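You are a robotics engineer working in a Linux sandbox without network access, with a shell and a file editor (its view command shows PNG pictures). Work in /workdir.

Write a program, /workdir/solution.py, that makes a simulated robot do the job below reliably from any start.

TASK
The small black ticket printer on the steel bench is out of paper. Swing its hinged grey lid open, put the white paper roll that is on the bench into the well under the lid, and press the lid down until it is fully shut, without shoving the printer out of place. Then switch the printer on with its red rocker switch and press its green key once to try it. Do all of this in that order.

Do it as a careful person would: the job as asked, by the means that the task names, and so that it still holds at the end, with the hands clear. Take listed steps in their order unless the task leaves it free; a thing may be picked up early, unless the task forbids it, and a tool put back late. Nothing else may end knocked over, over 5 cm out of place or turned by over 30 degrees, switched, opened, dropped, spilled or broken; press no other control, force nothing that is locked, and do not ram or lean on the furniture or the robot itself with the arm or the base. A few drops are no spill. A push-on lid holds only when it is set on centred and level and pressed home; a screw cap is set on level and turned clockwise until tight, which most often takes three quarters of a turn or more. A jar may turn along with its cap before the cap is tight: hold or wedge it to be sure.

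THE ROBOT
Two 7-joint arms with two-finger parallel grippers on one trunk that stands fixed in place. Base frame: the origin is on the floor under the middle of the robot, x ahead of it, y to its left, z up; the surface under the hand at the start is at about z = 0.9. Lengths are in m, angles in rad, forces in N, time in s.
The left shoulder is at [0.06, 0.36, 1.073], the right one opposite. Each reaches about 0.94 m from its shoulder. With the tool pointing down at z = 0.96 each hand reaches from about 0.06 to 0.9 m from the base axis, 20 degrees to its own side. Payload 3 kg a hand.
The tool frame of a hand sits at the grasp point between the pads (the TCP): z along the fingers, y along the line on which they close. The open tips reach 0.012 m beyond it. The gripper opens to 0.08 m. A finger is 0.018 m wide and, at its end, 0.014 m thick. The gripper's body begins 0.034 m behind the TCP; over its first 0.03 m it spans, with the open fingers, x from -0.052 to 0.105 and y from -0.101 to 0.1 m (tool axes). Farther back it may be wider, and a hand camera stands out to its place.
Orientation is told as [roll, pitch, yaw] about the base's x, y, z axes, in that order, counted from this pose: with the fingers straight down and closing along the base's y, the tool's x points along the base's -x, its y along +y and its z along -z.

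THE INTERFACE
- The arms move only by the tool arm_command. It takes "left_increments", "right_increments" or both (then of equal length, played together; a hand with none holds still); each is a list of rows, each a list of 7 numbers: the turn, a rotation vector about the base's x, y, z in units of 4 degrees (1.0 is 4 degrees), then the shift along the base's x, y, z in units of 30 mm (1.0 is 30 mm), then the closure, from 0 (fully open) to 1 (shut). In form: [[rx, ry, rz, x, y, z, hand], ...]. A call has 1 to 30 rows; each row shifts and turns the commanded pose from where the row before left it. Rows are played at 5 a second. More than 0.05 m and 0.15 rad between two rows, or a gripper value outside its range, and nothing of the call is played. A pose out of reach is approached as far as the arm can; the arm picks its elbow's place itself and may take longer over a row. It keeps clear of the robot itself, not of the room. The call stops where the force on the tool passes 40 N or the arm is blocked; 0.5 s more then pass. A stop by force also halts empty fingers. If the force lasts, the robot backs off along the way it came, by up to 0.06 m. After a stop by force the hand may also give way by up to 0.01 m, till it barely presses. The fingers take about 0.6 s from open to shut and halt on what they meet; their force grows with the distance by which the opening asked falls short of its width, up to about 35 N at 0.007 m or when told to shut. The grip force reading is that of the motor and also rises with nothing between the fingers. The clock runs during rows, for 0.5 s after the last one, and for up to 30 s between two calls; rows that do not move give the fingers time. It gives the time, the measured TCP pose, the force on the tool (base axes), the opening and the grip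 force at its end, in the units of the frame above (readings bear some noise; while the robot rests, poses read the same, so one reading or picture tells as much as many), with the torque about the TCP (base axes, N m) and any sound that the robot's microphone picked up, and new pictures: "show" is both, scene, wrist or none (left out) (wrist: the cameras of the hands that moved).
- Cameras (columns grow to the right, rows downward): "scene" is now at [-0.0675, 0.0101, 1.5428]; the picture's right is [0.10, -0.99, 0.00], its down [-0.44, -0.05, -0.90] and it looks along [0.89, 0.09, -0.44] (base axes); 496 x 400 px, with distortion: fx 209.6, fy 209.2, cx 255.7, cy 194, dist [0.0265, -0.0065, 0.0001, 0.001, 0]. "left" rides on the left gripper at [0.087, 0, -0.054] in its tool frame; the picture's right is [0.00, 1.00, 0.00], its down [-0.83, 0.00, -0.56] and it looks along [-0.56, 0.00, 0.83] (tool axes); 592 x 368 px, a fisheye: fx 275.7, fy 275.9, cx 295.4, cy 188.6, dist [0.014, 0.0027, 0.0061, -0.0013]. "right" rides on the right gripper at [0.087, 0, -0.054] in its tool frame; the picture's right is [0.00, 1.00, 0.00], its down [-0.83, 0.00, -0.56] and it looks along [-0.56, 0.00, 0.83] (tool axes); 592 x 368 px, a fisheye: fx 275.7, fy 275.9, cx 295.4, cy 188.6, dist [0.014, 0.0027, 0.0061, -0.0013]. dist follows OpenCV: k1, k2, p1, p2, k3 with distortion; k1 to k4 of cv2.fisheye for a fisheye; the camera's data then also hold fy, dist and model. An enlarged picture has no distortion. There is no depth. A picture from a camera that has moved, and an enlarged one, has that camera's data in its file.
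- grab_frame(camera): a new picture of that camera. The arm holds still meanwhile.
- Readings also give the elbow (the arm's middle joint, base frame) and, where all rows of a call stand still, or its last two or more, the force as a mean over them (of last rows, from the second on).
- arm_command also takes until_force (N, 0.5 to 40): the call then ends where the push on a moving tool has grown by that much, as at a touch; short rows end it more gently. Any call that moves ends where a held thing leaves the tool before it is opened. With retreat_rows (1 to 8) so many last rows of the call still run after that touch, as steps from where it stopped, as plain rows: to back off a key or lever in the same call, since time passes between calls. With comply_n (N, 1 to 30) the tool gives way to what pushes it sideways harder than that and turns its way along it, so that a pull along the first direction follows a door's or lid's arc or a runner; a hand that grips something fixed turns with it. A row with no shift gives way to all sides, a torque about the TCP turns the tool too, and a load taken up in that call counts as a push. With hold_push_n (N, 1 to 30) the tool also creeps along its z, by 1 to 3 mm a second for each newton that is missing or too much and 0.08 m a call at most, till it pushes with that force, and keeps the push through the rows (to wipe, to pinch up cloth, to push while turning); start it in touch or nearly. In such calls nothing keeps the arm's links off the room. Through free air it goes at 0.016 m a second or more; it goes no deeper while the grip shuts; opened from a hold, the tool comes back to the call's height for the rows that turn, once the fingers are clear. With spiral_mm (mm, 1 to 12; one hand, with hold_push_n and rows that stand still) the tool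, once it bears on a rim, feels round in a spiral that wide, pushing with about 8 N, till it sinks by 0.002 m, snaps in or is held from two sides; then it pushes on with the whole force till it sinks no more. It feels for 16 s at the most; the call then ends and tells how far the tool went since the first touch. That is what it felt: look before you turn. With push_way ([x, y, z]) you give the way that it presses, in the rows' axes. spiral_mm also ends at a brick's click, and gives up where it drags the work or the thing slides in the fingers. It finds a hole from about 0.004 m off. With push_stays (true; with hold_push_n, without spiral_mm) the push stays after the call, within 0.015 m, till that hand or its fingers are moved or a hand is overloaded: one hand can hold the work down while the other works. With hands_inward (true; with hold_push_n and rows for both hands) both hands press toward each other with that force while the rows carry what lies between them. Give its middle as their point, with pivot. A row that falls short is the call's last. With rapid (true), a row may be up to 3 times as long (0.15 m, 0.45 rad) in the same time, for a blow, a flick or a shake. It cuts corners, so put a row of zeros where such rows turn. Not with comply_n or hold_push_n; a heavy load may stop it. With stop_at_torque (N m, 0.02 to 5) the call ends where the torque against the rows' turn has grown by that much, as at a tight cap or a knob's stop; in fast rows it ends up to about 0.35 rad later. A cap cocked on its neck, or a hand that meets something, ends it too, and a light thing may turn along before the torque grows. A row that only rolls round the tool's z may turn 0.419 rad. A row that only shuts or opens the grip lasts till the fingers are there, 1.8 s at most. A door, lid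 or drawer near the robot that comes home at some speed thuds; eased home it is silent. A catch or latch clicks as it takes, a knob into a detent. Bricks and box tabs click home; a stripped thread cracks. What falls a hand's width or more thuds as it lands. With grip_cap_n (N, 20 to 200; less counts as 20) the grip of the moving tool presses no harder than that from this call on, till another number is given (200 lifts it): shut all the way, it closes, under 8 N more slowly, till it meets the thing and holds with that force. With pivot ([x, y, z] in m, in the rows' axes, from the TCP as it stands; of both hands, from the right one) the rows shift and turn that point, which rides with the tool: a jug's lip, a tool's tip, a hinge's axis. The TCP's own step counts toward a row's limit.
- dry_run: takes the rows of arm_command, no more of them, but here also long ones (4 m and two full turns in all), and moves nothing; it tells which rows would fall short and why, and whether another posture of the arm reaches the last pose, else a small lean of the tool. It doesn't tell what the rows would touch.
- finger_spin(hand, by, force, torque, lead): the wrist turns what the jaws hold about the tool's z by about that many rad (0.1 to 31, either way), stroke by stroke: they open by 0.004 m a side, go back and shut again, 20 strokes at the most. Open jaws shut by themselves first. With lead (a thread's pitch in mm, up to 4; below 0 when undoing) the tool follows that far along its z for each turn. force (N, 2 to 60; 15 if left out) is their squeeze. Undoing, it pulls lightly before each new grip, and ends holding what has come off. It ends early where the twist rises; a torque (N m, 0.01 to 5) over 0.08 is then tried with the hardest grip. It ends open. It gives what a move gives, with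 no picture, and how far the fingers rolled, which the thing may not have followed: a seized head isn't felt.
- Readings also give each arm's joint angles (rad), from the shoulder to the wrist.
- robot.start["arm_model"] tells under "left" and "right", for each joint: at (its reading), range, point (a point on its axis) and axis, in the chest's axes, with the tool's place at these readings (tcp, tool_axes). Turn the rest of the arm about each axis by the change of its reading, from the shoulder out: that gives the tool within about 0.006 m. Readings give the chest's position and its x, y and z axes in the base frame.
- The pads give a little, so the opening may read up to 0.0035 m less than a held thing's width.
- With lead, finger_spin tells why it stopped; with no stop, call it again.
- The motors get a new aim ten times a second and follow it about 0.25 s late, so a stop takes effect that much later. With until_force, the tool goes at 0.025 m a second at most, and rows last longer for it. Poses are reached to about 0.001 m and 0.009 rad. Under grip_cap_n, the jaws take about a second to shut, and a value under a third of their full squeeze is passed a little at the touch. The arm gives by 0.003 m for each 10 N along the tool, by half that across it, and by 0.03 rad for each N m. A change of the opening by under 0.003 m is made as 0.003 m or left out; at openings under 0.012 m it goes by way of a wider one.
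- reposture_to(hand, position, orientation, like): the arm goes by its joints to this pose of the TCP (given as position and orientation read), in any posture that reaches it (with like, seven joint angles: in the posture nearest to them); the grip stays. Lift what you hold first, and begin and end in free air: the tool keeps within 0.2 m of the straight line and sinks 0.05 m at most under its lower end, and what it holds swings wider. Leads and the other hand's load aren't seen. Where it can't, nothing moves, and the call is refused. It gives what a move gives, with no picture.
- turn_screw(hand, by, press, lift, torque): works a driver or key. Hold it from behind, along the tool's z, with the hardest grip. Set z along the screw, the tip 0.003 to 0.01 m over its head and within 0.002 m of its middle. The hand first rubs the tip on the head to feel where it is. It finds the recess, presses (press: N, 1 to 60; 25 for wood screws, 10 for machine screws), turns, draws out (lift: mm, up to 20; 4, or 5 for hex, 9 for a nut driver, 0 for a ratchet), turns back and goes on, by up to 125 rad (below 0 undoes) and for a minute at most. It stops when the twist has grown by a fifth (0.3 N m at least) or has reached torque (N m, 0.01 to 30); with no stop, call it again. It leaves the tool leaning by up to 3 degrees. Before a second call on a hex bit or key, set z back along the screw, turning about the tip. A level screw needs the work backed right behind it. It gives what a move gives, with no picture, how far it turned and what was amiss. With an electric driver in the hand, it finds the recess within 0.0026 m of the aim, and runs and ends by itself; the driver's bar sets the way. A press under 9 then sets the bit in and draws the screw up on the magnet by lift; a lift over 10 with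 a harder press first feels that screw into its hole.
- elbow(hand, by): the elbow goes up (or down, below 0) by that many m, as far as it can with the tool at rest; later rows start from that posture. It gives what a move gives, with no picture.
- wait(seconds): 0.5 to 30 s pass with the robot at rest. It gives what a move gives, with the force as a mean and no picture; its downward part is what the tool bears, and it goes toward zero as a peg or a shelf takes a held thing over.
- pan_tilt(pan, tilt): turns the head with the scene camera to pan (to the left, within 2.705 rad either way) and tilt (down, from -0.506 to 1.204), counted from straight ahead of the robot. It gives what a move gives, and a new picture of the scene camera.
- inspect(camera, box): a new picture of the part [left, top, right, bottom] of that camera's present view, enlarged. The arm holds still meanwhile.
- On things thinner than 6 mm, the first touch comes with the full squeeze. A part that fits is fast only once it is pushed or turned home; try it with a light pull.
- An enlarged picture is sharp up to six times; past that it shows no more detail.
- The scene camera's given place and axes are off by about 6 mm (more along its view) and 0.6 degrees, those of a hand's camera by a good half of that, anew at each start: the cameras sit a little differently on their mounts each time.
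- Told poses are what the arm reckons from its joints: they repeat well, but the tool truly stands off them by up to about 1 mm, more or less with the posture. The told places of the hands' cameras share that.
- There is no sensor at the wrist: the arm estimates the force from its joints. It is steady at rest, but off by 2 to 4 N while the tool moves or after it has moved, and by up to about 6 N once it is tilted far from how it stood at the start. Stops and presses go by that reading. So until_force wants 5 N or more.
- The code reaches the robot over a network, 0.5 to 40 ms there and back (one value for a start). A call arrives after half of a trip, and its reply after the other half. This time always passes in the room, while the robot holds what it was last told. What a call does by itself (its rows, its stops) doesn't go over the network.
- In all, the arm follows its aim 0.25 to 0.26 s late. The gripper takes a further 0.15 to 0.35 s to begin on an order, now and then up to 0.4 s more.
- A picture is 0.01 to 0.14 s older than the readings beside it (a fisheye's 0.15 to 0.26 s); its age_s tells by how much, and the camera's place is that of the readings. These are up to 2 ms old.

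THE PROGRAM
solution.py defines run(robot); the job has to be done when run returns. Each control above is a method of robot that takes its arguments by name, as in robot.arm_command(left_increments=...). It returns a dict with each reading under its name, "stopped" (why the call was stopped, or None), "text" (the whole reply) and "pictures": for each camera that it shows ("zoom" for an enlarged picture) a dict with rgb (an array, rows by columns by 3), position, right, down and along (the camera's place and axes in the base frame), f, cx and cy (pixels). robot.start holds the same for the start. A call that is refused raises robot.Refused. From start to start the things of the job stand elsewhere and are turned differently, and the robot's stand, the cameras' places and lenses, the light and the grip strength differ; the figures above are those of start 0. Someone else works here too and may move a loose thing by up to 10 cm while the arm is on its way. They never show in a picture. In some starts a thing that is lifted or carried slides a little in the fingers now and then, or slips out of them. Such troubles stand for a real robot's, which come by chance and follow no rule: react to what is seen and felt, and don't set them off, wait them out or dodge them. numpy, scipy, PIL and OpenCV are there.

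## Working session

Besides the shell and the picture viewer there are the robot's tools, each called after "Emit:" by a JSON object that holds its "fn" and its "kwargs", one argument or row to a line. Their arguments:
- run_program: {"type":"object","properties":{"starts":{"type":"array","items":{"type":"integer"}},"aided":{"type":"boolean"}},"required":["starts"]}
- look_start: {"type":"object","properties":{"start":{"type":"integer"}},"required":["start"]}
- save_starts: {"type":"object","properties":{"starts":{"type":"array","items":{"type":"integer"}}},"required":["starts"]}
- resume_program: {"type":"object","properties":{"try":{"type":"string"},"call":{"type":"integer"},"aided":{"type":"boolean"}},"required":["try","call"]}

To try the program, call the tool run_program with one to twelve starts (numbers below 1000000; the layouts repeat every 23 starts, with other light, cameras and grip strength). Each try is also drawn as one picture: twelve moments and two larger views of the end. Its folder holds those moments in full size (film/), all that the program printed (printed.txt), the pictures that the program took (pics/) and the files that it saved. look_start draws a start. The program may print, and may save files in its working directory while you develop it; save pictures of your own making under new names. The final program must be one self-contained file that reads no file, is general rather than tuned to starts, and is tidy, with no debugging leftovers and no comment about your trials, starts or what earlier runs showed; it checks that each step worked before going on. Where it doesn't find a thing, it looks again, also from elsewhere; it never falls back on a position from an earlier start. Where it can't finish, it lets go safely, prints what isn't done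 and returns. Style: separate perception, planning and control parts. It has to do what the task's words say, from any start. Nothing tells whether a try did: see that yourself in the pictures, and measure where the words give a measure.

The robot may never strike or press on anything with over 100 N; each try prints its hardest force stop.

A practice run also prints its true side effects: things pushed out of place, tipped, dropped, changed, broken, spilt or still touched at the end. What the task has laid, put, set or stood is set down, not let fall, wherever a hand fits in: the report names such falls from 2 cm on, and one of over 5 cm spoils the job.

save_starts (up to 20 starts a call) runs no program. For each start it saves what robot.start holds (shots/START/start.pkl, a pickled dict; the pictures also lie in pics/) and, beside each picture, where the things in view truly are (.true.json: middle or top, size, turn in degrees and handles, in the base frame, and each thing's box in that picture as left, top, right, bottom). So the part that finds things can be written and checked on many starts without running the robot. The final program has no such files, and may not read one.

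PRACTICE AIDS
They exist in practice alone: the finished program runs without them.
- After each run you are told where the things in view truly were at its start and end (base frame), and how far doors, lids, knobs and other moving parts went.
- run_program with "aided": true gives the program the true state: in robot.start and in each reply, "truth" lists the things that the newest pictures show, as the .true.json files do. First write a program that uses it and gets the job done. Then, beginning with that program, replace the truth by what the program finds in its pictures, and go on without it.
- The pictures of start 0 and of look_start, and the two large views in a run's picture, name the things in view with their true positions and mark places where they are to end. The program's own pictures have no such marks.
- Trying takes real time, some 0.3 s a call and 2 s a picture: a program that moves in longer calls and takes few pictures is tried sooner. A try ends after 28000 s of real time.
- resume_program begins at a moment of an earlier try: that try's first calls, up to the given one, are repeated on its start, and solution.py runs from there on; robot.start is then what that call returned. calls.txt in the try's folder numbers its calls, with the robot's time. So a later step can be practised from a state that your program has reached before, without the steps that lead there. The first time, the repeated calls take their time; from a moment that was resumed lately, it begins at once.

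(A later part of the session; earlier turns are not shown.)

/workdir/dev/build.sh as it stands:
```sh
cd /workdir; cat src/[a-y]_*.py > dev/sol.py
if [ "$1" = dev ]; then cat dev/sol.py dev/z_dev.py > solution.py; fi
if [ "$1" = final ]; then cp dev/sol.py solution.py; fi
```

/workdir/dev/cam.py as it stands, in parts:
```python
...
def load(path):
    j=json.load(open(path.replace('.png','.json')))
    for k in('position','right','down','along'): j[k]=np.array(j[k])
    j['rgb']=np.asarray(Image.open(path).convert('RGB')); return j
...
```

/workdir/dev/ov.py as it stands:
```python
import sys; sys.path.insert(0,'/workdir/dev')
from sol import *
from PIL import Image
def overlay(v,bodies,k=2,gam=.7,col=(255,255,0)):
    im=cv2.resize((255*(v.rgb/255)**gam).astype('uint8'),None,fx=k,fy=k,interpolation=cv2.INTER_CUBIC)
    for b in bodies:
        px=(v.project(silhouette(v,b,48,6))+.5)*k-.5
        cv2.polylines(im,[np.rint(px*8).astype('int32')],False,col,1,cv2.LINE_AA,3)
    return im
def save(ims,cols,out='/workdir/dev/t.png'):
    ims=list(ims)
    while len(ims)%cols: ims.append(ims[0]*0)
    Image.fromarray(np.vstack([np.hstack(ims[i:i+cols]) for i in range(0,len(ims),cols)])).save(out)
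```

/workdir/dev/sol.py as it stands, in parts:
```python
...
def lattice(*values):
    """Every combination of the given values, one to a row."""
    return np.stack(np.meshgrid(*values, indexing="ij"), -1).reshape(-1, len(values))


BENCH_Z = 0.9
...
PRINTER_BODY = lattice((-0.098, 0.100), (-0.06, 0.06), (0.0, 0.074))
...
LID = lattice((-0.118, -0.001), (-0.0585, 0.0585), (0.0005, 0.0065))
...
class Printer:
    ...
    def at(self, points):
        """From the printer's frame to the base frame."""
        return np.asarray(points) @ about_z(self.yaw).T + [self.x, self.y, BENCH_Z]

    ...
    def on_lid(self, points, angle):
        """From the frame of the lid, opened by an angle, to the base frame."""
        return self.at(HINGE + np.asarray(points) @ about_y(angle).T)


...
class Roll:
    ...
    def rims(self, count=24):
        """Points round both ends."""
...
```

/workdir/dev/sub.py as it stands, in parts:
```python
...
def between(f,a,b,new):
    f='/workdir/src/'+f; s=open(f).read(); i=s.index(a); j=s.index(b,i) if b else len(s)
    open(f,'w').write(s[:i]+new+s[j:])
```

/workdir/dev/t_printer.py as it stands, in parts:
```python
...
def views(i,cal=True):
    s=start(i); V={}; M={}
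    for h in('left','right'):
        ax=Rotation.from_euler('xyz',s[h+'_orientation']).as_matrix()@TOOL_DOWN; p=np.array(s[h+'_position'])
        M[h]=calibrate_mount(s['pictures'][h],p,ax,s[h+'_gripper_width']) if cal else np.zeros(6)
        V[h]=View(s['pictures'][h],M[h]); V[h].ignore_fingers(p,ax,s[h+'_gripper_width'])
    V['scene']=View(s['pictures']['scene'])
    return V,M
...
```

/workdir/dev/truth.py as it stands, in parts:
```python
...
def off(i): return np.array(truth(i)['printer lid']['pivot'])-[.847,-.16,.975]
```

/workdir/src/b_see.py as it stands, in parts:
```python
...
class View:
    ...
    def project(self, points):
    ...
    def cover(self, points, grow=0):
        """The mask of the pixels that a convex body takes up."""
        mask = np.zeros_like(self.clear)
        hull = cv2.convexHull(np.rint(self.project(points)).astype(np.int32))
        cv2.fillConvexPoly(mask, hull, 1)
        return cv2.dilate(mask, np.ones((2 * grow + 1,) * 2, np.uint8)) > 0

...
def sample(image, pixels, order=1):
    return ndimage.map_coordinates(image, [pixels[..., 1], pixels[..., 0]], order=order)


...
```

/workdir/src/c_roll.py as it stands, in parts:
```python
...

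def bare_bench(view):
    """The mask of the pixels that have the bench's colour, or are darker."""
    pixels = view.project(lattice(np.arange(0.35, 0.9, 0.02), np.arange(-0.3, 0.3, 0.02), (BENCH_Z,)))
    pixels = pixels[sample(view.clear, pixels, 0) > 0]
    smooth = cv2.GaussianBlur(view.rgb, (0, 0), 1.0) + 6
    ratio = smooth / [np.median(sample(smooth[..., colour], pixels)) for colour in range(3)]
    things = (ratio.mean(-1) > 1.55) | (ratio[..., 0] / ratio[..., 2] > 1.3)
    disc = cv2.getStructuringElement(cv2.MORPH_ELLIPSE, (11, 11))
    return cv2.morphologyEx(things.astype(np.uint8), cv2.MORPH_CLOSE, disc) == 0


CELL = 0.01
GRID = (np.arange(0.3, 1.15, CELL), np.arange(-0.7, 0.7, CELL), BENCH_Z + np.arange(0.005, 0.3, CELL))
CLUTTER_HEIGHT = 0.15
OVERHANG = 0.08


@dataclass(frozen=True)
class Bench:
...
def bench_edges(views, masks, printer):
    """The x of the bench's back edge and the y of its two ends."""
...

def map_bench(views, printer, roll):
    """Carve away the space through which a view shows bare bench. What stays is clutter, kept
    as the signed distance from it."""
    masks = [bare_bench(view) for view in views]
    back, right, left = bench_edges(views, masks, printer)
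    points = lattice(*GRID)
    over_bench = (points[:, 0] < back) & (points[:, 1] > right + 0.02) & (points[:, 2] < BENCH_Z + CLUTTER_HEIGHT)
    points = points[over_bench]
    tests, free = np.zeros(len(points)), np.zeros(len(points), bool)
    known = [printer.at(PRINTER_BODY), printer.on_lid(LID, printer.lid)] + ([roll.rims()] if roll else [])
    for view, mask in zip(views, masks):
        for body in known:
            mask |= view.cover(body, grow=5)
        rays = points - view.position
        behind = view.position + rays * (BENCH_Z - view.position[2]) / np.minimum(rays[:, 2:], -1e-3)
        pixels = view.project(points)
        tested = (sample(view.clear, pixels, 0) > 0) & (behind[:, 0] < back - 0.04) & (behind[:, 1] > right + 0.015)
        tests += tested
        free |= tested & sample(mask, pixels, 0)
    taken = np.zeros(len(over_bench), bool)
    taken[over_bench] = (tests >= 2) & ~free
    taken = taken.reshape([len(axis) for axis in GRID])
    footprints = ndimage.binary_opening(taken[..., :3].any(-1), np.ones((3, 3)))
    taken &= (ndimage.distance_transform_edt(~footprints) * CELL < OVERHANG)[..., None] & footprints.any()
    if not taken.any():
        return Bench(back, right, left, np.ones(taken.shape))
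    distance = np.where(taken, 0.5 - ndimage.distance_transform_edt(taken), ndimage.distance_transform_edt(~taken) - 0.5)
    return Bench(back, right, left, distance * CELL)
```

Emit:
{"fn": "run_program", "kwargs": {
  "starts": [7,19],
  "aided": true
}}

```text
start 7: the program crashed; ended at 0 s after 1 calls; force stops 0; side effects: none; picture: runs/014_start7/film.png
truly, at the start (base frame, m): printer lid middle [0.78, -0.11, 0.979], turned to -0.0 degrees (shut 0.0, open 100.0); ticket paper roll middle [0.954, 0.064, 0.93], turned 21.0 degrees; printer power switch middle [0.684, -0.075, 0.975], turned to 8.0 degrees (shut 8.0, open -8.0); green print key middle [0.684, -0.14, 0.974], slid to -0.0 (shut 0.0, open 0.004); measuring jug middle [0.57, 0.285, 0.972], turned -110.0 degrees; price checker switch middle [0.947, 0.255, 1.12], turned to -8.0 degrees (shut 8.0, open -8.0); ticket printer middle [0.747, -0.11, 0.937], turned -90.0 degrees; pine disinfectant bottle middle [0.695, 0.44, 0.934], turned 74.0 degrees
truly, at the end (base frame, m): printer lid middle [0.78, -0.11, 0.979], turned to -0.0 degrees (shut 0.0, open 100.0); ticket paper roll middle [0.954, 0.064, 0.93], turned 21.0 degrees; printer power switch middle [0.684, -0.075, 0.975], turned to 8.0 degrees (shut 8.0, open -8.0); green print key middle [0.684, -0.14, 0.974], slid to -0.0 (shut 0.0, open 0.004); measuring jug middle [0.57, 0.285, 0.972], turned -110.0 degrees; price checker switch middle [0.947, 0.255, 1.12], turned to -8.0 degrees (shut 8.0, open -8.0); ticket printer middle [0.747, -0.11, 0.937], turned -90.0 degrees; pine disinfectant bottle middle [0.695, 0.44, 0.934], turned 74.0 degrees
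truly, parts that move: printer lid turns from 0 (shut) to 100 (open) degrees: -0 at the start, -0 to -0 on the way, -0 at the end; printer power switch turns from 8 (shut) to -8 (open) degrees: 8 at the start, 8 to 8 on the way, 8 at the end; green print key slides from 0 (shut) to 4 (open) mm: -0 at the start, -0 to -0 on the way, -0 at the end; price checker switch turns from 8 (shut) to -8 (open) degrees: -8 at the start, -8 to -8 on the way, -8 at the end
d -0.001 stretch 0.7141030558728229
Traceback (most recent call last):
  File "solution.py", line 55, in run
    b.go(h,[.5,.25,1.28]); b.go(h,p-.12*r+.2*up,R); b.go(h,p-.04*r+.08*up); b.go(h,p+.025*up,v=.01,until_force=7); b.truth(*names)
    ~~~~^^^^^^^^^^^^^^^^^
  File "solution.py", line 25, in go
    s.last=s.r.arm_command(**{h+'_increments':[[float(x) for x in r] for r in rows[i:i+30]]},**k)
           ~~~~~~~~~~~~~~~^^^^^^^^^^^^^^^^^^^^^^^^^^^^^^^^^^^^^^^^^^^^^^^^^^^^^^^^^^^^^^^^^^^^^^^
Refused: -0.0012499999999999734 is not a number from 0 to 1

start 19: the program ran to its end; ended at 26 s after 24 calls; force stops 0; side effects: jug was pushed out of place; picture: runs/014_start19/film.png
truly, at the start (base frame, m): printer lid middle [0.83, -0.16, 0.979], turned to -0.0 degrees (shut 0.0, open 100.0); ticket paper roll middle [0.969, 0.126, 0.93], turned -107.0 degrees; printer power switch middle [0.734, -0.125, 0.975], turned to 8.0 degrees (shut 8.0, open -8.0); green print key middle [0.734, -0.19, 0.974], slid to -0.0 (shut 0.0, open 0.004); measuring jug middle [0.62, 0.235, 0.972], turned -110.0 degrees; ticket printer middle [0.797, -0.16, 0.937], turned -90.0 degrees
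truly, at the end (base frame, m): printer lid middle [0.83, -0.16, 0.979], turned to -0.0 degrees (shut 0.0, open 100.0); ticket paper roll middle [0.95, 0.131, 0.93], turned -104.0 degrees; printer power switch middle [0.734, -0.125, 0.975], turned to 8.0 degrees (shut 8.0, open -8.0); green print key middle [0.734, -0.19, 0.974], slid to -0.0 (shut 0.0, open 0.004); cream cap middle [0.828, 0.366, 0.934], turned 74.0 degrees; pine disinfectant bottle middle [0.745, 0.389, 0.934], turned 74.0 degrees; measuring jug middle [0.569, 0.25, 0.972], turned -109.0 degrees; pine disinfectant bottle middle [0.932, 0.41, 0.992], turned -116.0 degrees; cream cap middle [0.842, 0.437, 0.934], turned -106.0 degrees; pine disinfectant bottle middle [0.759, 0.461, 0.934], turned -106.0 degrees; ticket printer middle [0.797, -0.16, 0.937], turned -90.0 degrees; cream cap middle [0.847, 0.512, 0.934], turned -105.0 degrees; pine disinfectant bottle middle [0.763, 0.535, 0.934], turned -105.0 degrees; pine disinfectant bottle middle [0.936, 0.589, 0.992], turned -68.0 degrees
truly, parts that move: printer lid turns from 0 (shut) to 100 (open) degrees: -0 at the start, -0 to -0 on the way, -0 at the end; printer power switch turns from 8 (shut) to -8 (open) degrees: 8 at the start, 8 to 8 on the way, 8 at the end; green print key slides from 0 (shut) to 4 (open) mm: -0 at the start, -0 to -0 on the way, -0 at the end; price checker switch turns from 8 (shut) to -8 (open) degrees: -8 at the start, -8 to -8 on the way, -8 at the end
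 0.1398, 0.9498] ('e', [-0.1, -0.3, 0.1]) o [-33.   0.  76.] F [2.4, -0.2, 1.1] w 0.08 0.0 q4 0.97 
        ('roll', [0.96, 0.128, 0.93], -106.0, 0) ('jug', [0.62, 0.235, 0.972], -110.0, 0)
l t 15.6 p [0.908, 0.1424, 0.9496] ('e', [-0.4, 0.3, -0.1]) o [-33.   0.  76.] F [2.9, 0.0, -0.1] w 0.08 0.0 q4 1.058 
        ('roll', [0.957, 0.129, 0.93], -106.0, 0) ('jug', [0.62, 0.235, 0.972], -110.0, 0)
l t 16.5 p [0.9005, 0.1443, 0.9498] ('e', [-0.1, 0.2, 0.1]) o [-33.   0.  76.] F [4.5, 0.3, 1.0] w 0.08 0.0 q4 1.127 
        ('roll', [0.954, 0.13, 0.93], -106.0, 0) ('jug', [0.62, 0.235, 0.972], -110.0, 0)
l t 17.4 p [0.8933, 0.146, 0.9497] ('e', [0.4, -0.1, 0.0]) o [-33.   0.  76.] F [4.2, 0.1, 1.7] w 0.08 0.1 q4 1.192 
        ('roll', [0.953, 0.13, 0.93], -105.0, 1) ('jug', [0.62, 0.235, 0.972], -110.0, 0)
l t 18.4 p [0.885, 0.1479, 0.9496] ('e', [-0.1, -0.2, -0.1]) o [-33.   0.  76.] F [3.7, 0.2, 2.0] w 0.08 0.0 q4 1.255 
        ('roll', [0.95, 0.131, 0.931], -105.0, 2) ('jug', [0.614, 0.237, 0.972], -110.0, 0)
l t 19.5 p [0.8766, 0.15, 0.9487] ('e', [-0.8, -0.1, -1.0]) o [-33.   0.  76.] F [2.8, -0.9, 1.0] w 0.08 0.2 q4 1.312 
        ('roll', [0.95, 0.131, 0.93], -104.0, 0) ('jug', [0.606, 0.239, 0.972], -110.0, 0)
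l t 20.4 p [0.8689, 0.1517, 0.9496] ('e', [-0.7, -0.4, -0.1]) o [-33.   0.  76.] F [3.1, -1.3, 1.4] w 0.08 0.0 q4 1.367 
        ('roll', [0.95, 0.131, 0.93], -104.0, 0) ('jug', [0.599, 0.241, 0.973], -110.0, 0)
l t 21.4 p [0.8615, 0.1538, 0.9495] ('e', [-0.4, -0.2, -0.2]) o [-33.   0.  76.] F [2.3, -1.2, 1.4] w 0.08 0.0 q4 1.414 
        ('roll', [0.95, 0.131, 0.93], -104.0, 0) ('jug', [0.592, 0.243, 0.972], -110.0, 0)
l t 22.3 p [0.8538, 0.1564, 0.9489] ('e', [-0.3, 0.4, -0.8]) o [-33.   0.  76.] F [2.3, -1.5, 0.5] w 0.08 0.1 q4 1.463 
        ('roll', [0.95, 0.131, 0.93], -104.0, 0) ('jug', [0.584, 0.246, 0.972], -109.0, 0)
l t 23.2 p [0.846, 0.1583, 0.9488] ('e', [-0.4, 0.3, -0.9]) o [-33.   0.  76.] F [3.2, -2.2, 0.8] w 0.08 0.0 q4 1.51 
        ('roll', [0.95, 0.131, 0.93], -104.0, 0) ('jug', [0.576, 0.248, 0.972], -109.0, 0)
l t 24.2 p [0.838, 0.16, 0.9496] ('e', [-0.6, -0.0, -0.1]) o [-33.   0.  76.] F [2.9, -0.6, 1.0] w 0.08 0.0 q4 1.553 
        ('roll', [0.95, 0.131, 0.93], -104.0, 0) ('jug', [0.569, 0.25, 0.972], -109.0, 0)
l t 25.6 p [0.8086, 0.1675, 1.0295] ('e', [-1.0, -0.0, -0.2]) o [-33.   0.  76.] F [1.4, -0.4, -0.1] w 0.08 0.1 q4 1.681 
        ('roll', [0.95, 0.131, 0.93], -104.0, 0) ('jug', [0.569, 0.25, 0.972], -109.0, 0)
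```

```bash
cd /workdir && head -24 runs/014_start19/printed.txt; ls runs/014_start19/pics
```

```text
d 0.002 stretch 0.714010569460237
l t 1.4 p [0.4999, 0.2495, 1.2797] ('e', [-0.1, -0.5, -0.3]) o [-0. -0.  0.] F [0.8, -0.5, -0.1] w 0.08 0.1 q4 1.869 
l t 4.5 p [0.8153, 0.166, 1.1478] ('e', [-0.6, 0.6, -0.5]) o [-33.   0.  76.] F [2.8, 0.5, 0.1] w 0.08 0.0 q4 1.497 
l t 6.1 p [0.8935, 0.146, 1.0274] ('e', [0.1, 0.5, -0.9]) o [-33.   0.  76.] F [1.6, -0.3, 0.8] w 0.08 0.1 q4 1.143 
l t 9.4 p [0.9312, 0.1365, 0.9736] ('e', [-0.9, 1.0, 0.3]) o [-33.   0.  76.] F [2.5, 0.8, 0.9] w 0.08 0.1 q4 0.714 
        ('roll', [0.969, 0.126, 0.93], -107.0, 0) ('jug', [0.62, 0.235, 0.972], -110.0, 0)
[0.255, 1.143, -0.009, 0.714, 0.016, 0.71, 1.562] [0.3719, 0.2799, 1.129]
l t 10.8 p [0.9311, 0.1364, 0.9537] ('e', [-1.0, 0.9, -0.6]) o [-33.   0.  76.] F [2.1, 0.5, 0.2] w 0.08 0.0 q4 0.726 
        ('roll', [0.969, 0.126, 0.93], -107.0, 0) ('jug', [0.62, 0.235, 0.972], -110.0, 0)
l t 12.7 p [0.9316, 0.1361, 0.9497] ('e', [-0.5, 0.6, 4.4]) o [-33.   0.  76.] F [1.9, 0.2, 1.7] w 0.08 0.1 q4 0.731 stopped in row 5 (left hand): the force on the tool changed by as much as was asked; the commanded pose now lies on the row's line, as far along as the tool got
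        ('roll', [0.97, 0.125, 0.93], -107.0, 0) ('jug', [0.62, 0.235, 0.972], -110.0, 0)
l t 13.7 p [0.9233, 0.138, 0.95] ('e', [-0.6, -0.1, 0.3]) o [-33.   0.  76.] F [1.8, 0.3, 1.5] w 0.08 0.0 q4 0.878 
        ('roll', [0.964, 0.127, 0.93], -107.0, 0) ('jug', [0.62, 0.235, 0.972], -110.0, 0)
l t 14.6 p [0.916, 0.1398, 0.9498] ('e', [-0.1, -0.3, 0.1]) o [-33.   0.  76.] F [2.4, -0.2, 1.1] w 0.08 0.0 q4 0.97 
        ('roll', [0.96, 0.128, 0.93], -106.0, 0) ('jug', [0.62, 0.235, 0.972], -110.0, 0)
l t 15.6 p [0.908, 0.1424, 0.9496] ('e', [-0.4, 0.3, -0.1]) o [-33.   0.  76.] F [2.9, 0.0, -0.1] w 0.08 0.0 q4 1.058 
        ('roll', [0.957, 0.129, 0.93], -106.0, 0) ('jug', [0.62, 0.235, 0.972], -110.0, 0)
l t 16.5 p [0.9005, 0.1443, 0.9498] ('e', [-0.1, 0.2, 0.1]) o [-33.   0.  76.] F [4.5, 0.3, 1.0] w 0.08 0.0 q4 1.127 
        ('roll', [0.954, 0.13, 0.93], -106.0, 0) ('jug', [0.62, 0.235, 0.972], -110.0, 0)
l t 17.4 p [0.8933, 0.146, 0.9497] ('e', [0.4, -0.1, 0.0]) o [-33.   0.  76.] F [4.2, 0.1, 1.7] w 0.08 0.1 q4 1.192 
        ('roll', [0.953, 0.13, 0.93], -105.0, 1) ('jug', [0.62, 0.235, 0.972], -110.0, 0)
l t 18.4 p [0.885, 0.1479, 0.9496] ('e', [-0.1, -0.2, -0.1]) o [-33.   0.  76.] F [3.7, 0.2, 2.0] w 0.08 0.0 q4 1.255 
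        ('roll', [0.95, 0.131, 0.931], -105.0, 2) ('jug', [0.614, 0.237, 0.972], -110.0, 0)
l t 19.5 p [0.8766, 0.15, 0.9487] ('e', [-0.8, -0.1, -1.0]) o [-33.   0.  76.] F [2.8, -0.9, 1.0] w 0.08 0.2 q4 1.312 
000_left.json
000_left.png
000_right.json
000_right.png
000_scene.json
000_scene.png
006_left.json
006_left.png
007_scene.json
007_scene.png
010_left.json
010_left.png
025_left.json
025_left.png
026_scene.json
026_scene.png
```

```bash
cd /workdir && python -c "
from PIL import Image
d='runs/014_start19/pics/'
a=[Image.open(d+n) for n in ('006_left.png','010_left.png')]
s=[Image.open(d+n).crop((20,120,300,290)).resize((592,360),Image.LANCZOS) for n in ('007_scene.png','026_scene.png')]
im=Image.new('RGB',(1184,730))
for i in range(2): im.paste(a[i],(592*i,0)); im.paste(s[i],(592*i,368))
im.save('dev/t.png')"
```

```text
(no output)
```

View /workdir/dev/t.png

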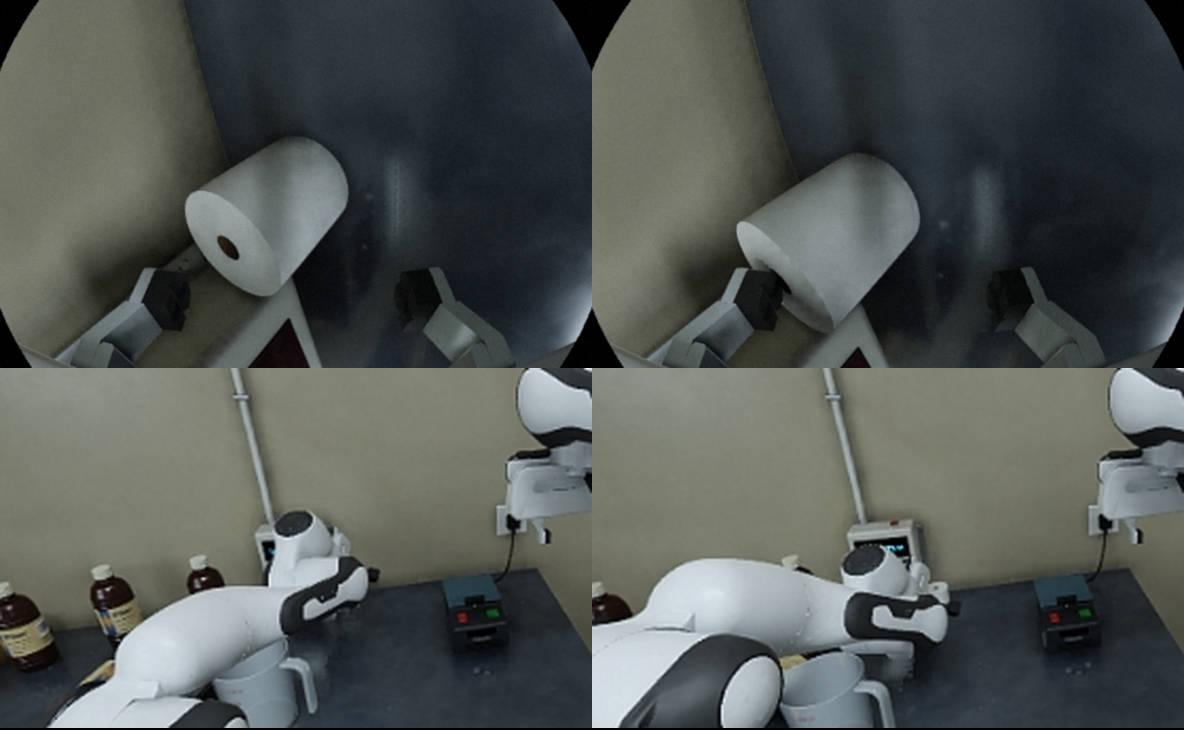

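```bash
cd /workdir && cat dev/truth.py dev/t_map.py dev/looks.py dev/sub.py; ls dev shots | head -100
```

```text
import json,glob,numpy as np,pickle,functools
@functools.cache
def truth(i):
    T={}
    for f in sorted(glob.glob(f'/workdir/shots/{i}/pics/*.true.json')):
        for t in json.load(open(f))['things']: T[t['name']]=t
    return T
@functools.cache
def start(i): return pickle.load(open(f'/workdir/shots/{i}/start.pkl','rb'))
def off(i): return np.array(truth(i)['printer lid']['pivot'])-[.847,-.16,.975]
import sys,time; sys.path.insert(0,'/workdir/dev')
from t_printer import *
from ov import save
import pickle,os
def world(i):
    V,M=views(i); V=list(V.values()); p=find_printer(V); r=find_roll(V,lattice(np.arange(.25,.965+off(i)[0],.008),np.arange(-.45,.55,.008)))
    return p,r,map_bench(V,p,r)
if __name__=='__main__':
    ims=[];W={}
    for i in range(43):
        t=time.time(); p,r,b=W[i]=world(i); o=off(i)
        print(i,round(b.back-o[0],3),round(b.right-o[1],3),round(b.left-o[1],3),round(time.time()-t,1))
        h=((b.clutter<0)*(GRID[2]-.9)).max(2)[::-1,::-1][:,:110]
        im=cv2.applyColorMap((h/.15*255).astype('uint8'),cv2.COLORMAP_JET)[...,::-1]*(h>0)[...,None]; im=cv2.resize(im.astype('uint8'),None,fx=2.4,fy=2.4,interpolation=cv2.INTER_NEAREST)
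        P=lambda x,y:(int((.695-y-o[1])*240),int((1.145-x-o[0])*240))
        cv2.circle(im,P(.575,.25),int(.06*240),(255,255,255),1); cv2.line(im,P(.555,.19),P(.535,.15),(255,255,255),1); cv2.rectangle(im,P(.92,.165),P(.985,.3),(255,255,255),1)
        cv2.putText(im,str(i),(2,12),0,.4,(255,255,255)); im[-1]=80; im[:,-1]=80; ims.append(im)
    pickle.dump(W,open('/workdir/dev/worlds.pkl','wb')); save(ims,7)
import sys,glob,pickle,os; sys.path.insert(0,'/workdir/dev')
from sol import *; from cam import load; from ov import *
def looks(run):
    run='/workdir/runs/'+run
    pics=[p for p in sorted(glob.glob(run+'/pics/*.png')) if not os.path.basename(p).startswith('000') and p.endswith(('left.png','right.png'))]
    out={}
    for p,k in zip(pics,sorted(glob.glob(run+'/look_*.pkl'))):
        d=pickle.load(open(k,'rb')); v=View(load(p),d['mount']); v.ignore_fingers(*d['measured'],d['width']); d['view']=v; d['png']=p
        out[int(k[-7:-4])]=d
    return out
def true_roll(d):
    c,yaw,tilt=d['truth']['roll']; ly=45<tilt<135
    return Roll(c[0],c[1],(yaw+90)*DEG,ly,round(c[2]-(.027 if ly else .03),3))
def sub(f,*pairs):
    f='/workdir/src/'+f; s=open(f).read()
    for a,b in pairs:
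        assert s.count(a)==1,(f,a,s.count(a)); s=s.replace(a,b)
    open(f,'w').write(s)
def between(f,a,b,new):
    f='/workdir/src/'+f; s=open(f).read(); i=s.index(a); j=s.index(b,i) if b else len(s)
    open(f,'w').write(s[:i]+new+s[j:])
dev:
base.py
build.sh
cam.py
exp_drag.py
exp_old.py
fing.py
fk.py
log.sh
looks.py
ov.py
pr.sh
s1.png
s2.png
sheet.py
sol.py
sub.py
t.png
t_arm.py
t_break.py
t_fk.py
t_map.py
t_mask.py
t_plan.py
t_printer.py
t_roll.py
tile.py
truth.py
worlds.pkl
z_dev.py

shots:
0
1
10
11
12
13
14
15
16
17
18
19
2
20
21
22
23
24
25
26
27
28
29
3
30
31
32
33
34
35
36
37
38
39
4
40
41
42
5
6
7
8
9
```

```bash
cd /workdir && cat dev/t_printer.py | head -30; cat dev/ov.py; cat > dev/t_wall.py <<'EOF'
import sys,time; sys.path.insert(0,'/workdir/dev')
from t_printer import *
from ov import save
ims=[]
for i in map(int,sys.argv[1:]):
    V,M=views(i); o=off(i)
    for v in V.values():
        c=v.project(np.array([.95,.2,1.0])+o).astype(int); x0=int(np.clip(c[0]-100,0,v.rgb.shape[1]-200)); y0=int(np.clip(c[1]-60,0,v.rgb.shape[0]-120))
        px=v.project(lattice((.985+o[0],),np.arange(-.4,.6,.02),.9+np.arange(.03,.25,.02))); px=px[sample(v.clear,px,0)>0]
        sm=cv2.GaussianBlur(v.rgb,(0,0),1.0)+6
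        ratio=sm/[np.median(sample(sm[...,k],px)) for k in range(3)]
        tint=np.log(2*ratio[...,2]/(ratio[...,0]+ratio[...,1]))
        a=np.clip(v.rgb*1.3*(.5+.5*v.clear[...,None]),0,255).astype('uint8'); b=cv2.applyColorMap(np.clip(128+tint*400,0,255).astype('uint8'),cv2.COLORMAP_JET)[...,::-1]
        ims+=[np.ascontiguousarray(z[y0:y0+120,x0:x0+200]) for z in(a,b)]
save(ims,6)
EOF
cd dev && python t_wall.py 0 7 12 19 22 25 30 41
```

```text
import sys,time; sys.path.insert(0,'/workdir/dev')
from truth import *; from sol import *
np.set_printoptions(suppress=True,linewidth=200,precision=1)
def views(i,cal=True):
    s=start(i); V={}; M={}
    for h in('left','right'):
        ax=Rotation.from_euler('xyz',s[h+'_orientation']).as_matrix()@TOOL_DOWN; p=np.array(s[h+'_position'])
        M[h]=calibrate_mount(s['pictures'][h],p,ax,s[h+'_gripper_width']) if cal else np.zeros(6)
        V[h]=View(s['pictures'][h],M[h]); V[h].ignore_fingers(p,ax,s[h+'_gripper_width'])
    V['scene']=View(s['pictures']['scene'])
    return V,M
if __name__=='__main__':
  E=[];MM=[]
  for i in range(43):
    t=time.time(); V,M=views(i); t1=time.time()-t; MM+=list(M.values())
    p=find_printer(list(V.values())); tr=np.array([.747,-.16])+off(i)[:2]
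    if p is None: print(i,'none'); continue
    q=refine_printer([V['right']],p); V0,_=views(i,False); q0=refine_printer([V0['right']],p)
    e=[[(a.x-tr[0])*1e3,(a.y-tr[1])*1e3,a.yaw/DEG] for a in(p,q,q0)]; E.append(np.ravel(e))
    print(i,M['left']*1e3,M['right']*1e3,E[-1],p.lid/DEG,[round(printer_support([v],p,.003),2).item() for v in V.values()],round(t1,1),round(time.time()-t,1))
  print(np.mean(E,0),np.std(E,0)); print(np.mean(MM,0)*1e3,np.std(MM,0)*1e3)
import sys; sys.path.insert(0,'/workdir/dev')
from sol import *
from PIL import Image
def overlay(v,bodies,k=2,gam=.7,col=(255,255,0)):
    im=cv2.resize((255*(v.rgb/255)**gam).astype('uint8'),None,fx=k,fy=k,interpolation=cv2.INTER_CUBIC)
    for b in bodies:
        px=(v.project(silhouette(v,b,48,6))+.5)*k-.5
        cv2.polylines(im,[np.rint(px*8).astype('int32')],False,col,1,cv2.LINE_AA,3)
    return im
def save(ims,cols,out='/workdir/dev/t.png'):
    ims=list(ims)
    while len(ims)%cols: ims.append(ims[0]*0)
    Image.fromarray(np.vstack([np.hstack(ims[i:i+cols]) for i in range(0,len(ims),cols)])).save(out)
```

View /workdir/dev/t.png

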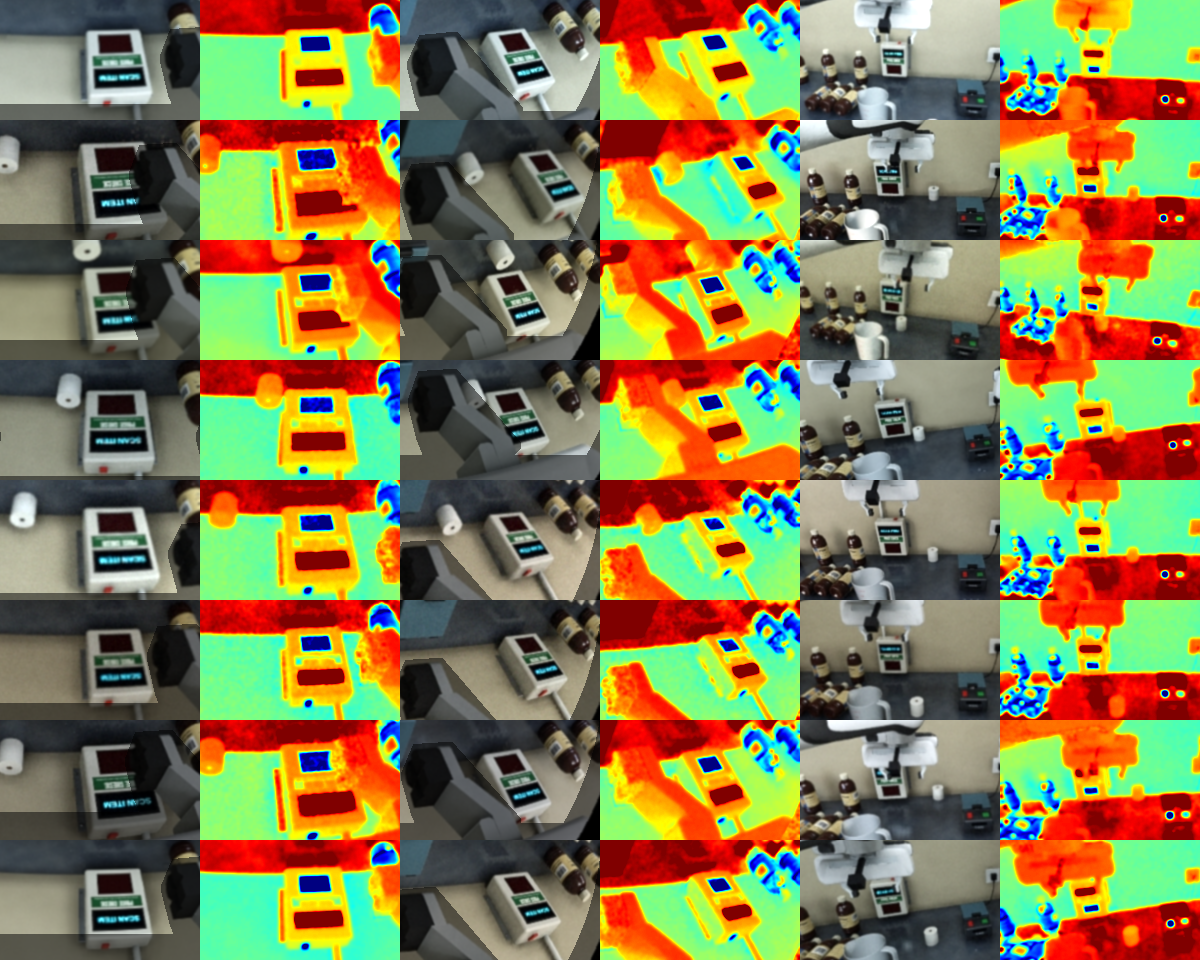

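```bash
cd /workdir && cat > /tmp/e1.py <<'EOF'
import sys; sys.path.insert(0,'dev'); from sub import sub, between
between('c_roll.py','def bare_bench','CELL = 0.01','''def relative_colours(view, points):
    """The picture's colours over the usual colour of the surface on which some points lie."""
    pixels = view.project(points)
    pixels = pixels[sample(view.clear, pixels, 0) > 0]
    smooth = cv2.GaussianBlur(view.rgb, (0, 0), 1.0) + 6
    if not len(pixels):
        return smooth
    return smooth / [np.median(sample(smooth[..., colour], pixels)) for colour in range(3)]


def clear_of(things):
    disc = cv2.getStructuringElement(cv2.MORPH_ELLIPSE, (11, 11))
    return cv2.morphologyEx(things.astype(np.uint8), cv2.MORPH_CLOSE, disc) == 0


def bare_bench(view):
    """The mask of the pixels that have the bench's colour, or are darker."""
    ratio = relative_colours(view, lattice(np.arange(0.35, 0.9, 0.02), np.arange(-0.3, 0.3, 0.02), (BENCH_Z,)))
    return clear_of((ratio.mean(-1) > 1.55) | (ratio[..., 0] / ratio[..., 2] > 1.3))


def bare_wall(view, back):
    """The mask of the pixels that have the wall's tint."""
    ratio = relative_colours(view, lattice((back,), np.arange(-0.4, 0.6, 0.02), BENCH_Z + np.arange(0.03, 0.25, 0.02)))
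    return clear_of(np.abs(np.log(ratio[..., 2] / ratio[..., :2].mean(-1))) > 0.08)


''')
sub('c_roll.py',('OVERHANG = 0.08\n','OVERHANG = 0.08\nFIXTURE_DEPTH, FIXTURE_HEIGHT = 0.065, 0.24\n'))
between('c_roll.py','def map_bench',None,'''def map_bench(views, printer, roll):
    """Carve away the space through which a view shows bare bench or bare wall. What stays is
    clutter on the bench and fixtures on the wall, kept as the signed distance from them."""
    benches = [bare_bench(view) for view in views]
    back, right, left = bench_edges(views, benches, printer)
    x, y, z = np.meshgrid(*GRID, indexing="ij")
    at_wall = x > back - FIXTURE_DEPTH
    region = (x < back) & (y > right + 0.02) & (z < BENCH_Z + np.where(at_wall, FIXTURE_HEIGHT, CLUTTER_HEIGHT))
    points = np.stack([x, y, z], -1)[region]
    tests, free = np.zeros(len(points)), np.zeros(len(points), bool)
    known = [printer.at(PRINTER_BODY), printer.on_lid(LID, printer.lid)] + ([roll.rims()] if roll else [])
    for view, bench in zip(views, benches):
        rays = points - view.position
        ends = view.position + rays * (BENCH_Z - view.position[2]) / np.minimum(rays[:, 2:], -1e-3)
        pixels = view.project(points)
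        near_wall = ends[:, 0] > back - 0.04
        tested = (sample(view.clear, pixels, 0) > 0) & np.where(near_wall, at_wall[region], ends[:, 1] > right + 0.015)
        bare = sample(bench, pixels, 0) & (ends[:, 0] < back + 0.02) | sample(bare_wall(view, back), pixels, 0) & near_wall
        tests += tested
        free |= tested & (bare | sample(np.any([view.cover(body, grow=5) for body in known], 0), pixels, 0))
    taken = np.zeros_like(region)
    taken[region] = (tests >= 2) & ~free
    footprints = ndimage.binary_opening((taken & ~at_wall)[..., :3].any(-1), np.ones((3, 3)))
    standing = (ndimage.distance_transform_edt(~footprints) * CELL < OVERHANG)[..., None] & footprints.any()
    taken = np.where(at_wall, ndimage.binary_opening(taken & at_wall, np.ones((4, 4, 4))), taken & standing)
    if not taken.any():
        return Bench(back, right, left, np.ones(taken.shape))
    distance = np.where(taken, 0.5 - ndimage.distance_transform_edt(taken), ndimage.distance_transform_edt(~taken) - 0.5)
    return Bench(back, right, left, distance * CELL)


''')
EOF
python /tmp/e1.py && bash dev/build.sh && cd dev && sed -i 's|h/.15\*255|np.minimum(h/.24,1)*255|' t_map.py && python t_map.py | tr '\n' ';'
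```

```text
0 0.98 -0.38 0.69 1.9;1 0.98 -0.39 0.64 1.7;2 0.98 -0.38 0.59 1.8;3 0.97 -0.38 0.69 1.7;4 0.98 -0.39 0.69 1.6;5 0.98 -0.38 0.66 1.6;6 0.98 -0.39 0.64 1.8;7 0.98 -0.38 0.64 1.4;8 0.98 -0.38 0.69 1.6;9 0.98 -0.39 0.59 1.5;10 0.98 -0.38 0.69 1.6;11 0.98 -0.39 0.52 1.5;12 0.98 -0.38 0.64 1.5;13 0.98 -0.38 0.69 1.4;14 0.98 -0.39 0.59 1.6;15 0.98 -0.39 0.64 1.4;16 0.98 -0.38 0.64 1.5;17 0.98 -0.38 0.64 1.5;18 0.98 -0.4 0.69 1.6;19 0.99 -0.39 0.69 1.5;20 0.98 -0.39 0.51 1.8;21 0.98 -0.38 0.64 1.8;22 0.98 -0.38 0.64 1.7;23 0.97 -0.38 0.5 1.5;24 0.98 -0.4 0.64 1.9;25 0.98 -0.38 0.64 1.6;26 0.98 -0.38 0.69 1.7;27 0.98 -0.38 0.69 1.7;28 0.97 -0.38 0.69 1.8;29 0.98 -0.38 0.56 1.9;30 0.98 -0.38 0.64 1.8;31 0.99 -0.39 0.69 1.9;32 0.98 -0.38 0.48 1.6;33 0.98 -0.39 0.56 1.6;34 0.98 -0.39 0.64 1.8;35 0.99 -0.38 0.64 1.8;36 0.98 -0.38 0.69 1.6;37 0.98 -0.38 0.45 1.6;38 0.98 -0.38 0.42 1.8;39 0.98 -0.38 0.64 1.8;40 0.98 -0.39 0.58 1.6;41 0.98 -0.38 0.69 1.7;42 0.98 -0.39 0.69 2.0;
```

View /workdir/dev/t.png

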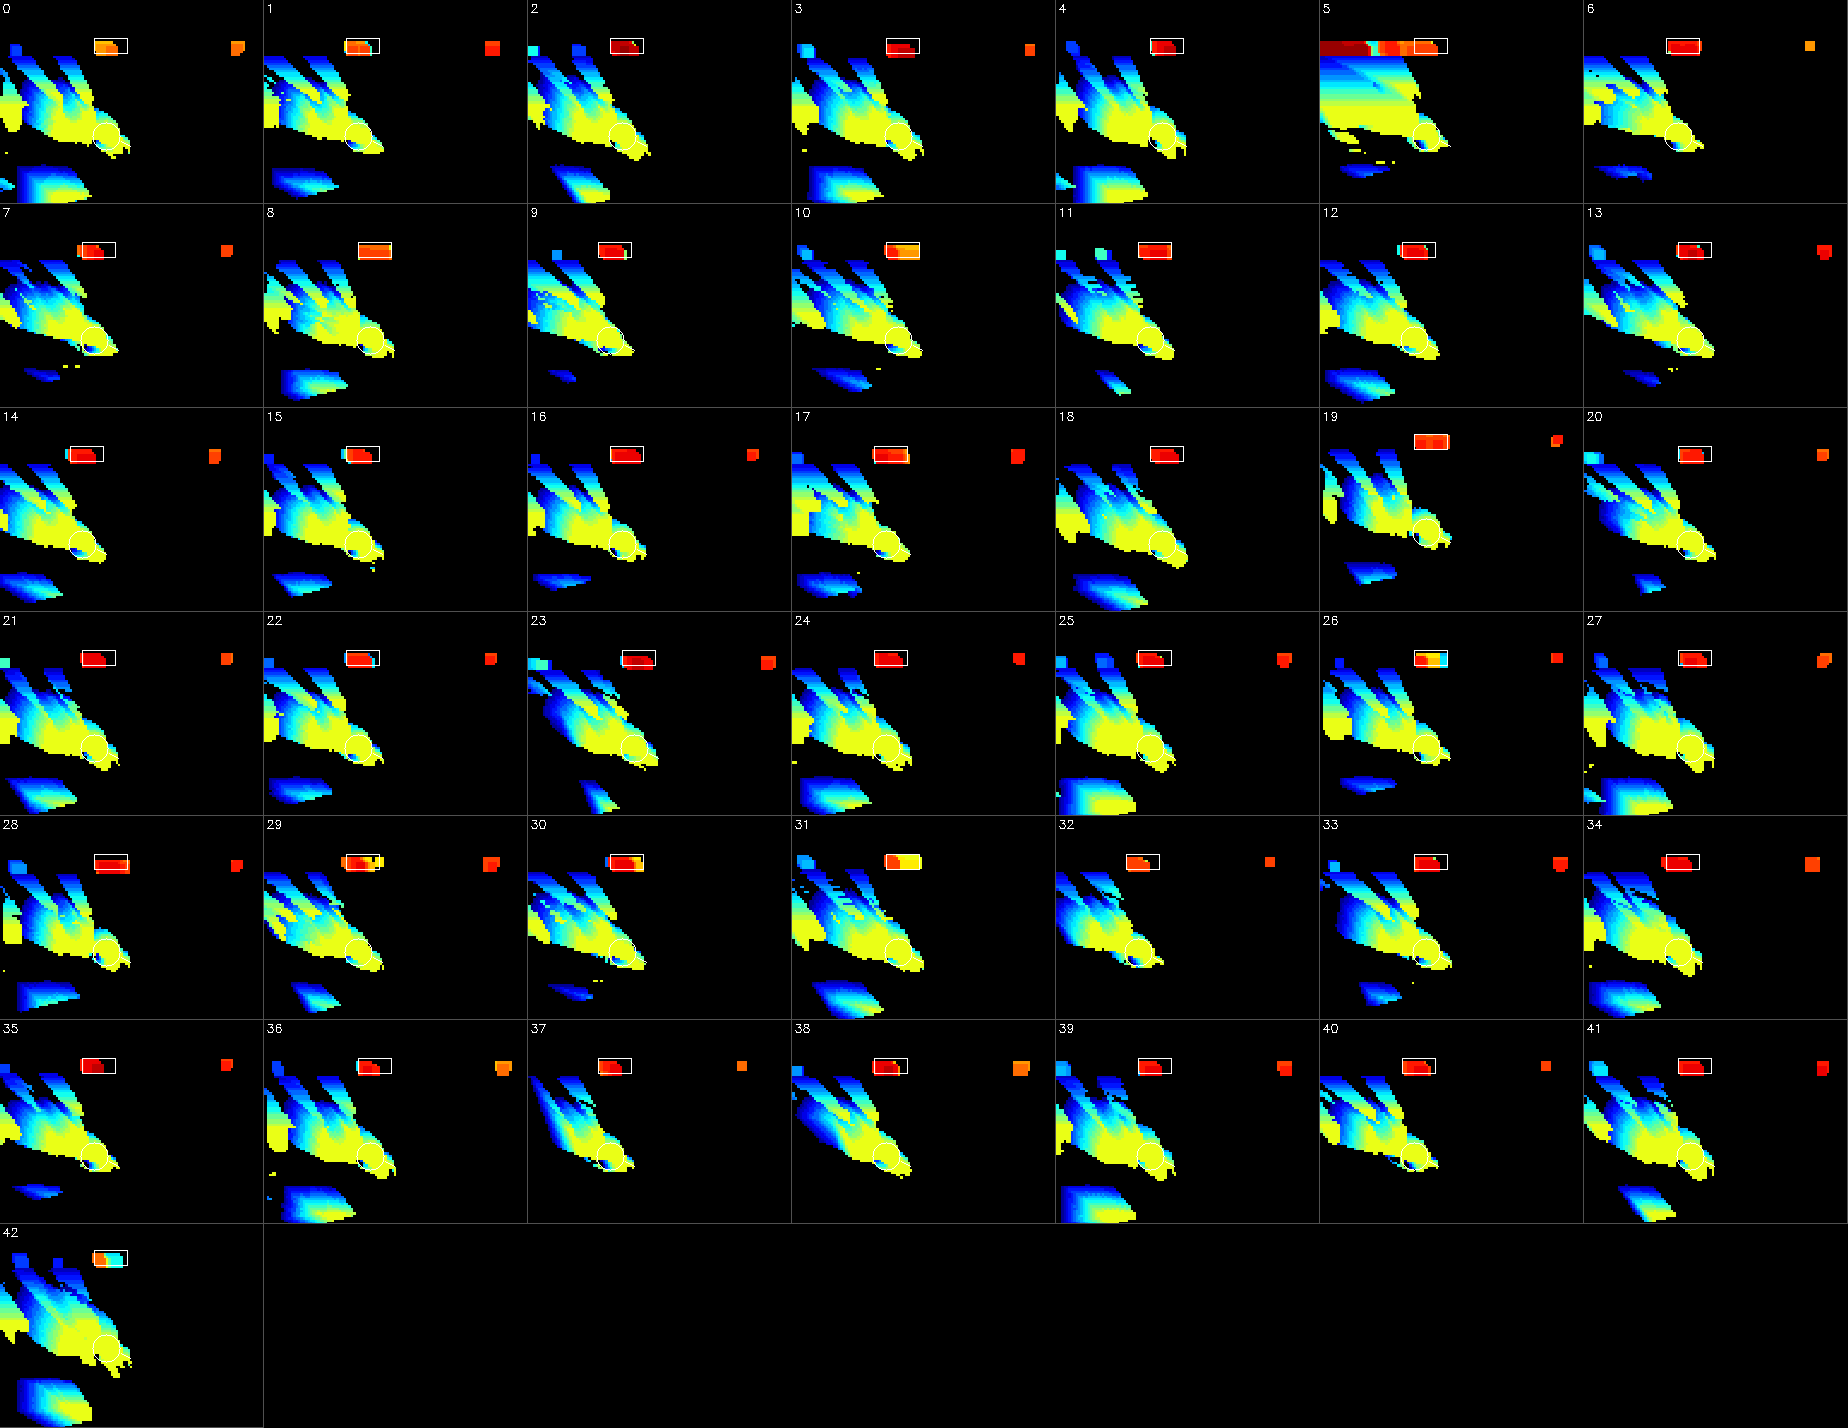

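```bash
cd /workdir/dev && cat > t_wall2.py <<'EOF'
import sys,time,pickle; sys.path.insert(0,'/workdir/dev')
from t_printer import *
import sol
W=pickle.load(open('worlds.pkl','rb'))
VV={i:list(views(i)[0].values()) for i in range(0,43)}
def mk(th,dark,size):
    def bare_wall(view, back):
        ratio = relative_colours(view, lattice((back,), np.arange(-0.4, 0.6, 0.02), BENCH_Z + np.arange(0.03, 0.25, 0.02)))
        t=(np.abs(np.log(ratio[..., 2] / ratio[..., :2].mean(-1))) > th)|(ratio.mean(-1)<dark)
        return cv2.morphologyEx(t.astype(np.uint8), cv2.MORPH_CLOSE, cv2.getStructuringElement(cv2.MORPH_ELLIPSE,(size,size))) == 0
    return bare_wall
for par in ((.08,0,11),(.05,0,11),(.06,.6,11),(.06,0,21),(.06,.7,11),(.05,.6,15)):
    sol.bare_wall=mk(*par); out=[]
    for i,V in VV.items():
        p,r,_=W[i]; b=map_bench(V,p,r); o=off(i)
        xs,ys,zs=GRID; t=(b.clutter<0)[xs>b.back-.065].any(0)
        row=t[:,(zs>.97)&(zs<1.1)].mean(1)>.6; y=ys-o[1]
        k=np.argmin(abs(y-.26))
        while row[k-1]: k-=1
        out.append((int(round((y[k]-.005-.165)*1000)),int(t[(y>-.15)&(y<.13)].sum())))
    print(par,sorted(a for a,_ in out),sorted(b for _,b in out)[-8:])
EOF
python t_wall2.py
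```

```text
(0.08, 0, 11) [-10, -10, -10, 0, 0, 0, 20, 20, 20, 20, 20, 20, 20, 20, 30, 30, 30, 30, 30, 30, 30, 30, 30, 30, 30, 30, 30, 30, 30, 30, 30, 40, 40, 40, 40, 40, 40, 40, 50, 50, 50, 60, 80] [0, 0, 0, 0, 0, 0, 0, 0]
(0.05, 0, 11) [-20, -20, -20, -20, -20, -20, -10, -10, -10, -10, -10, -10, -10, 10, 10, 20, 20, 20, 20, 20, 20, 20, 20, 20, 20, 20, 20, 20, 20, 30, 30, 30, 30, 30, 30, 30, 30, 30, 30, 40, 40, 50, 80] [0, 0, 0, 0, 0, 0, 0, 0]
(0.06, 0.6, 11) [-20, -20, -20, -20, -20, -20, -20, -20, -20, -20, -20, -20, -20, -10, -10, -10, -10, -10, -10, -10, -10, -10, 0, 0, 0, 20, 20, 20, 20, 20, 30, 30, 30, 30, 30, 30, 30, 40, 40, 40, 40, 50, 80] [0, 0, 0, 0, 0, 0, 0, 0]
(0.06, 0, 21) [-20, -20, -20, -20, -20, -20, -20, -20, -20, -20, -20, -20, -20, -20, -20, -20, -20, -20, -20, -10, -10, -10, -10, -10, -10, -10, -10, -10, -10, -10, -10, -10, -10, -10, -10, -10, -10, -10, 0, 0, 0, 40, 80] [0, 0, 0, 0, 0, 0, 0, 9]
(0.06, 0.7, 11) [-30, -30, -30, -30, -30, -20, -20, -20, -20, -20, -20, -20, -20, -20, -20, -20, -20, -20, -20, -20, -20, -20, -20, -20, -20, -20, -20, -20, -20, -20, -20, -10, -10, -10, -10, -10, -10, 20, 20, 30, 30, 50, 80] [0, 0, 0, 0, 0, 0, 0, 0]
(0.05, 0.6, 15) [-20, -20, -20, -20, -20, -20, -20, -20, -20, -20, -20, -20, -20, -20, -20, -20, -20, -20, -20, -20, -20, -20, -20, -20, -20, -20, -10, -10, -10, -10, -10, -10, -10, -10, -10, -10, -10, -10, -10, -10, -10, 0, 80] [0, 0, 0, 0, 0, 0, 0, 0]
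```

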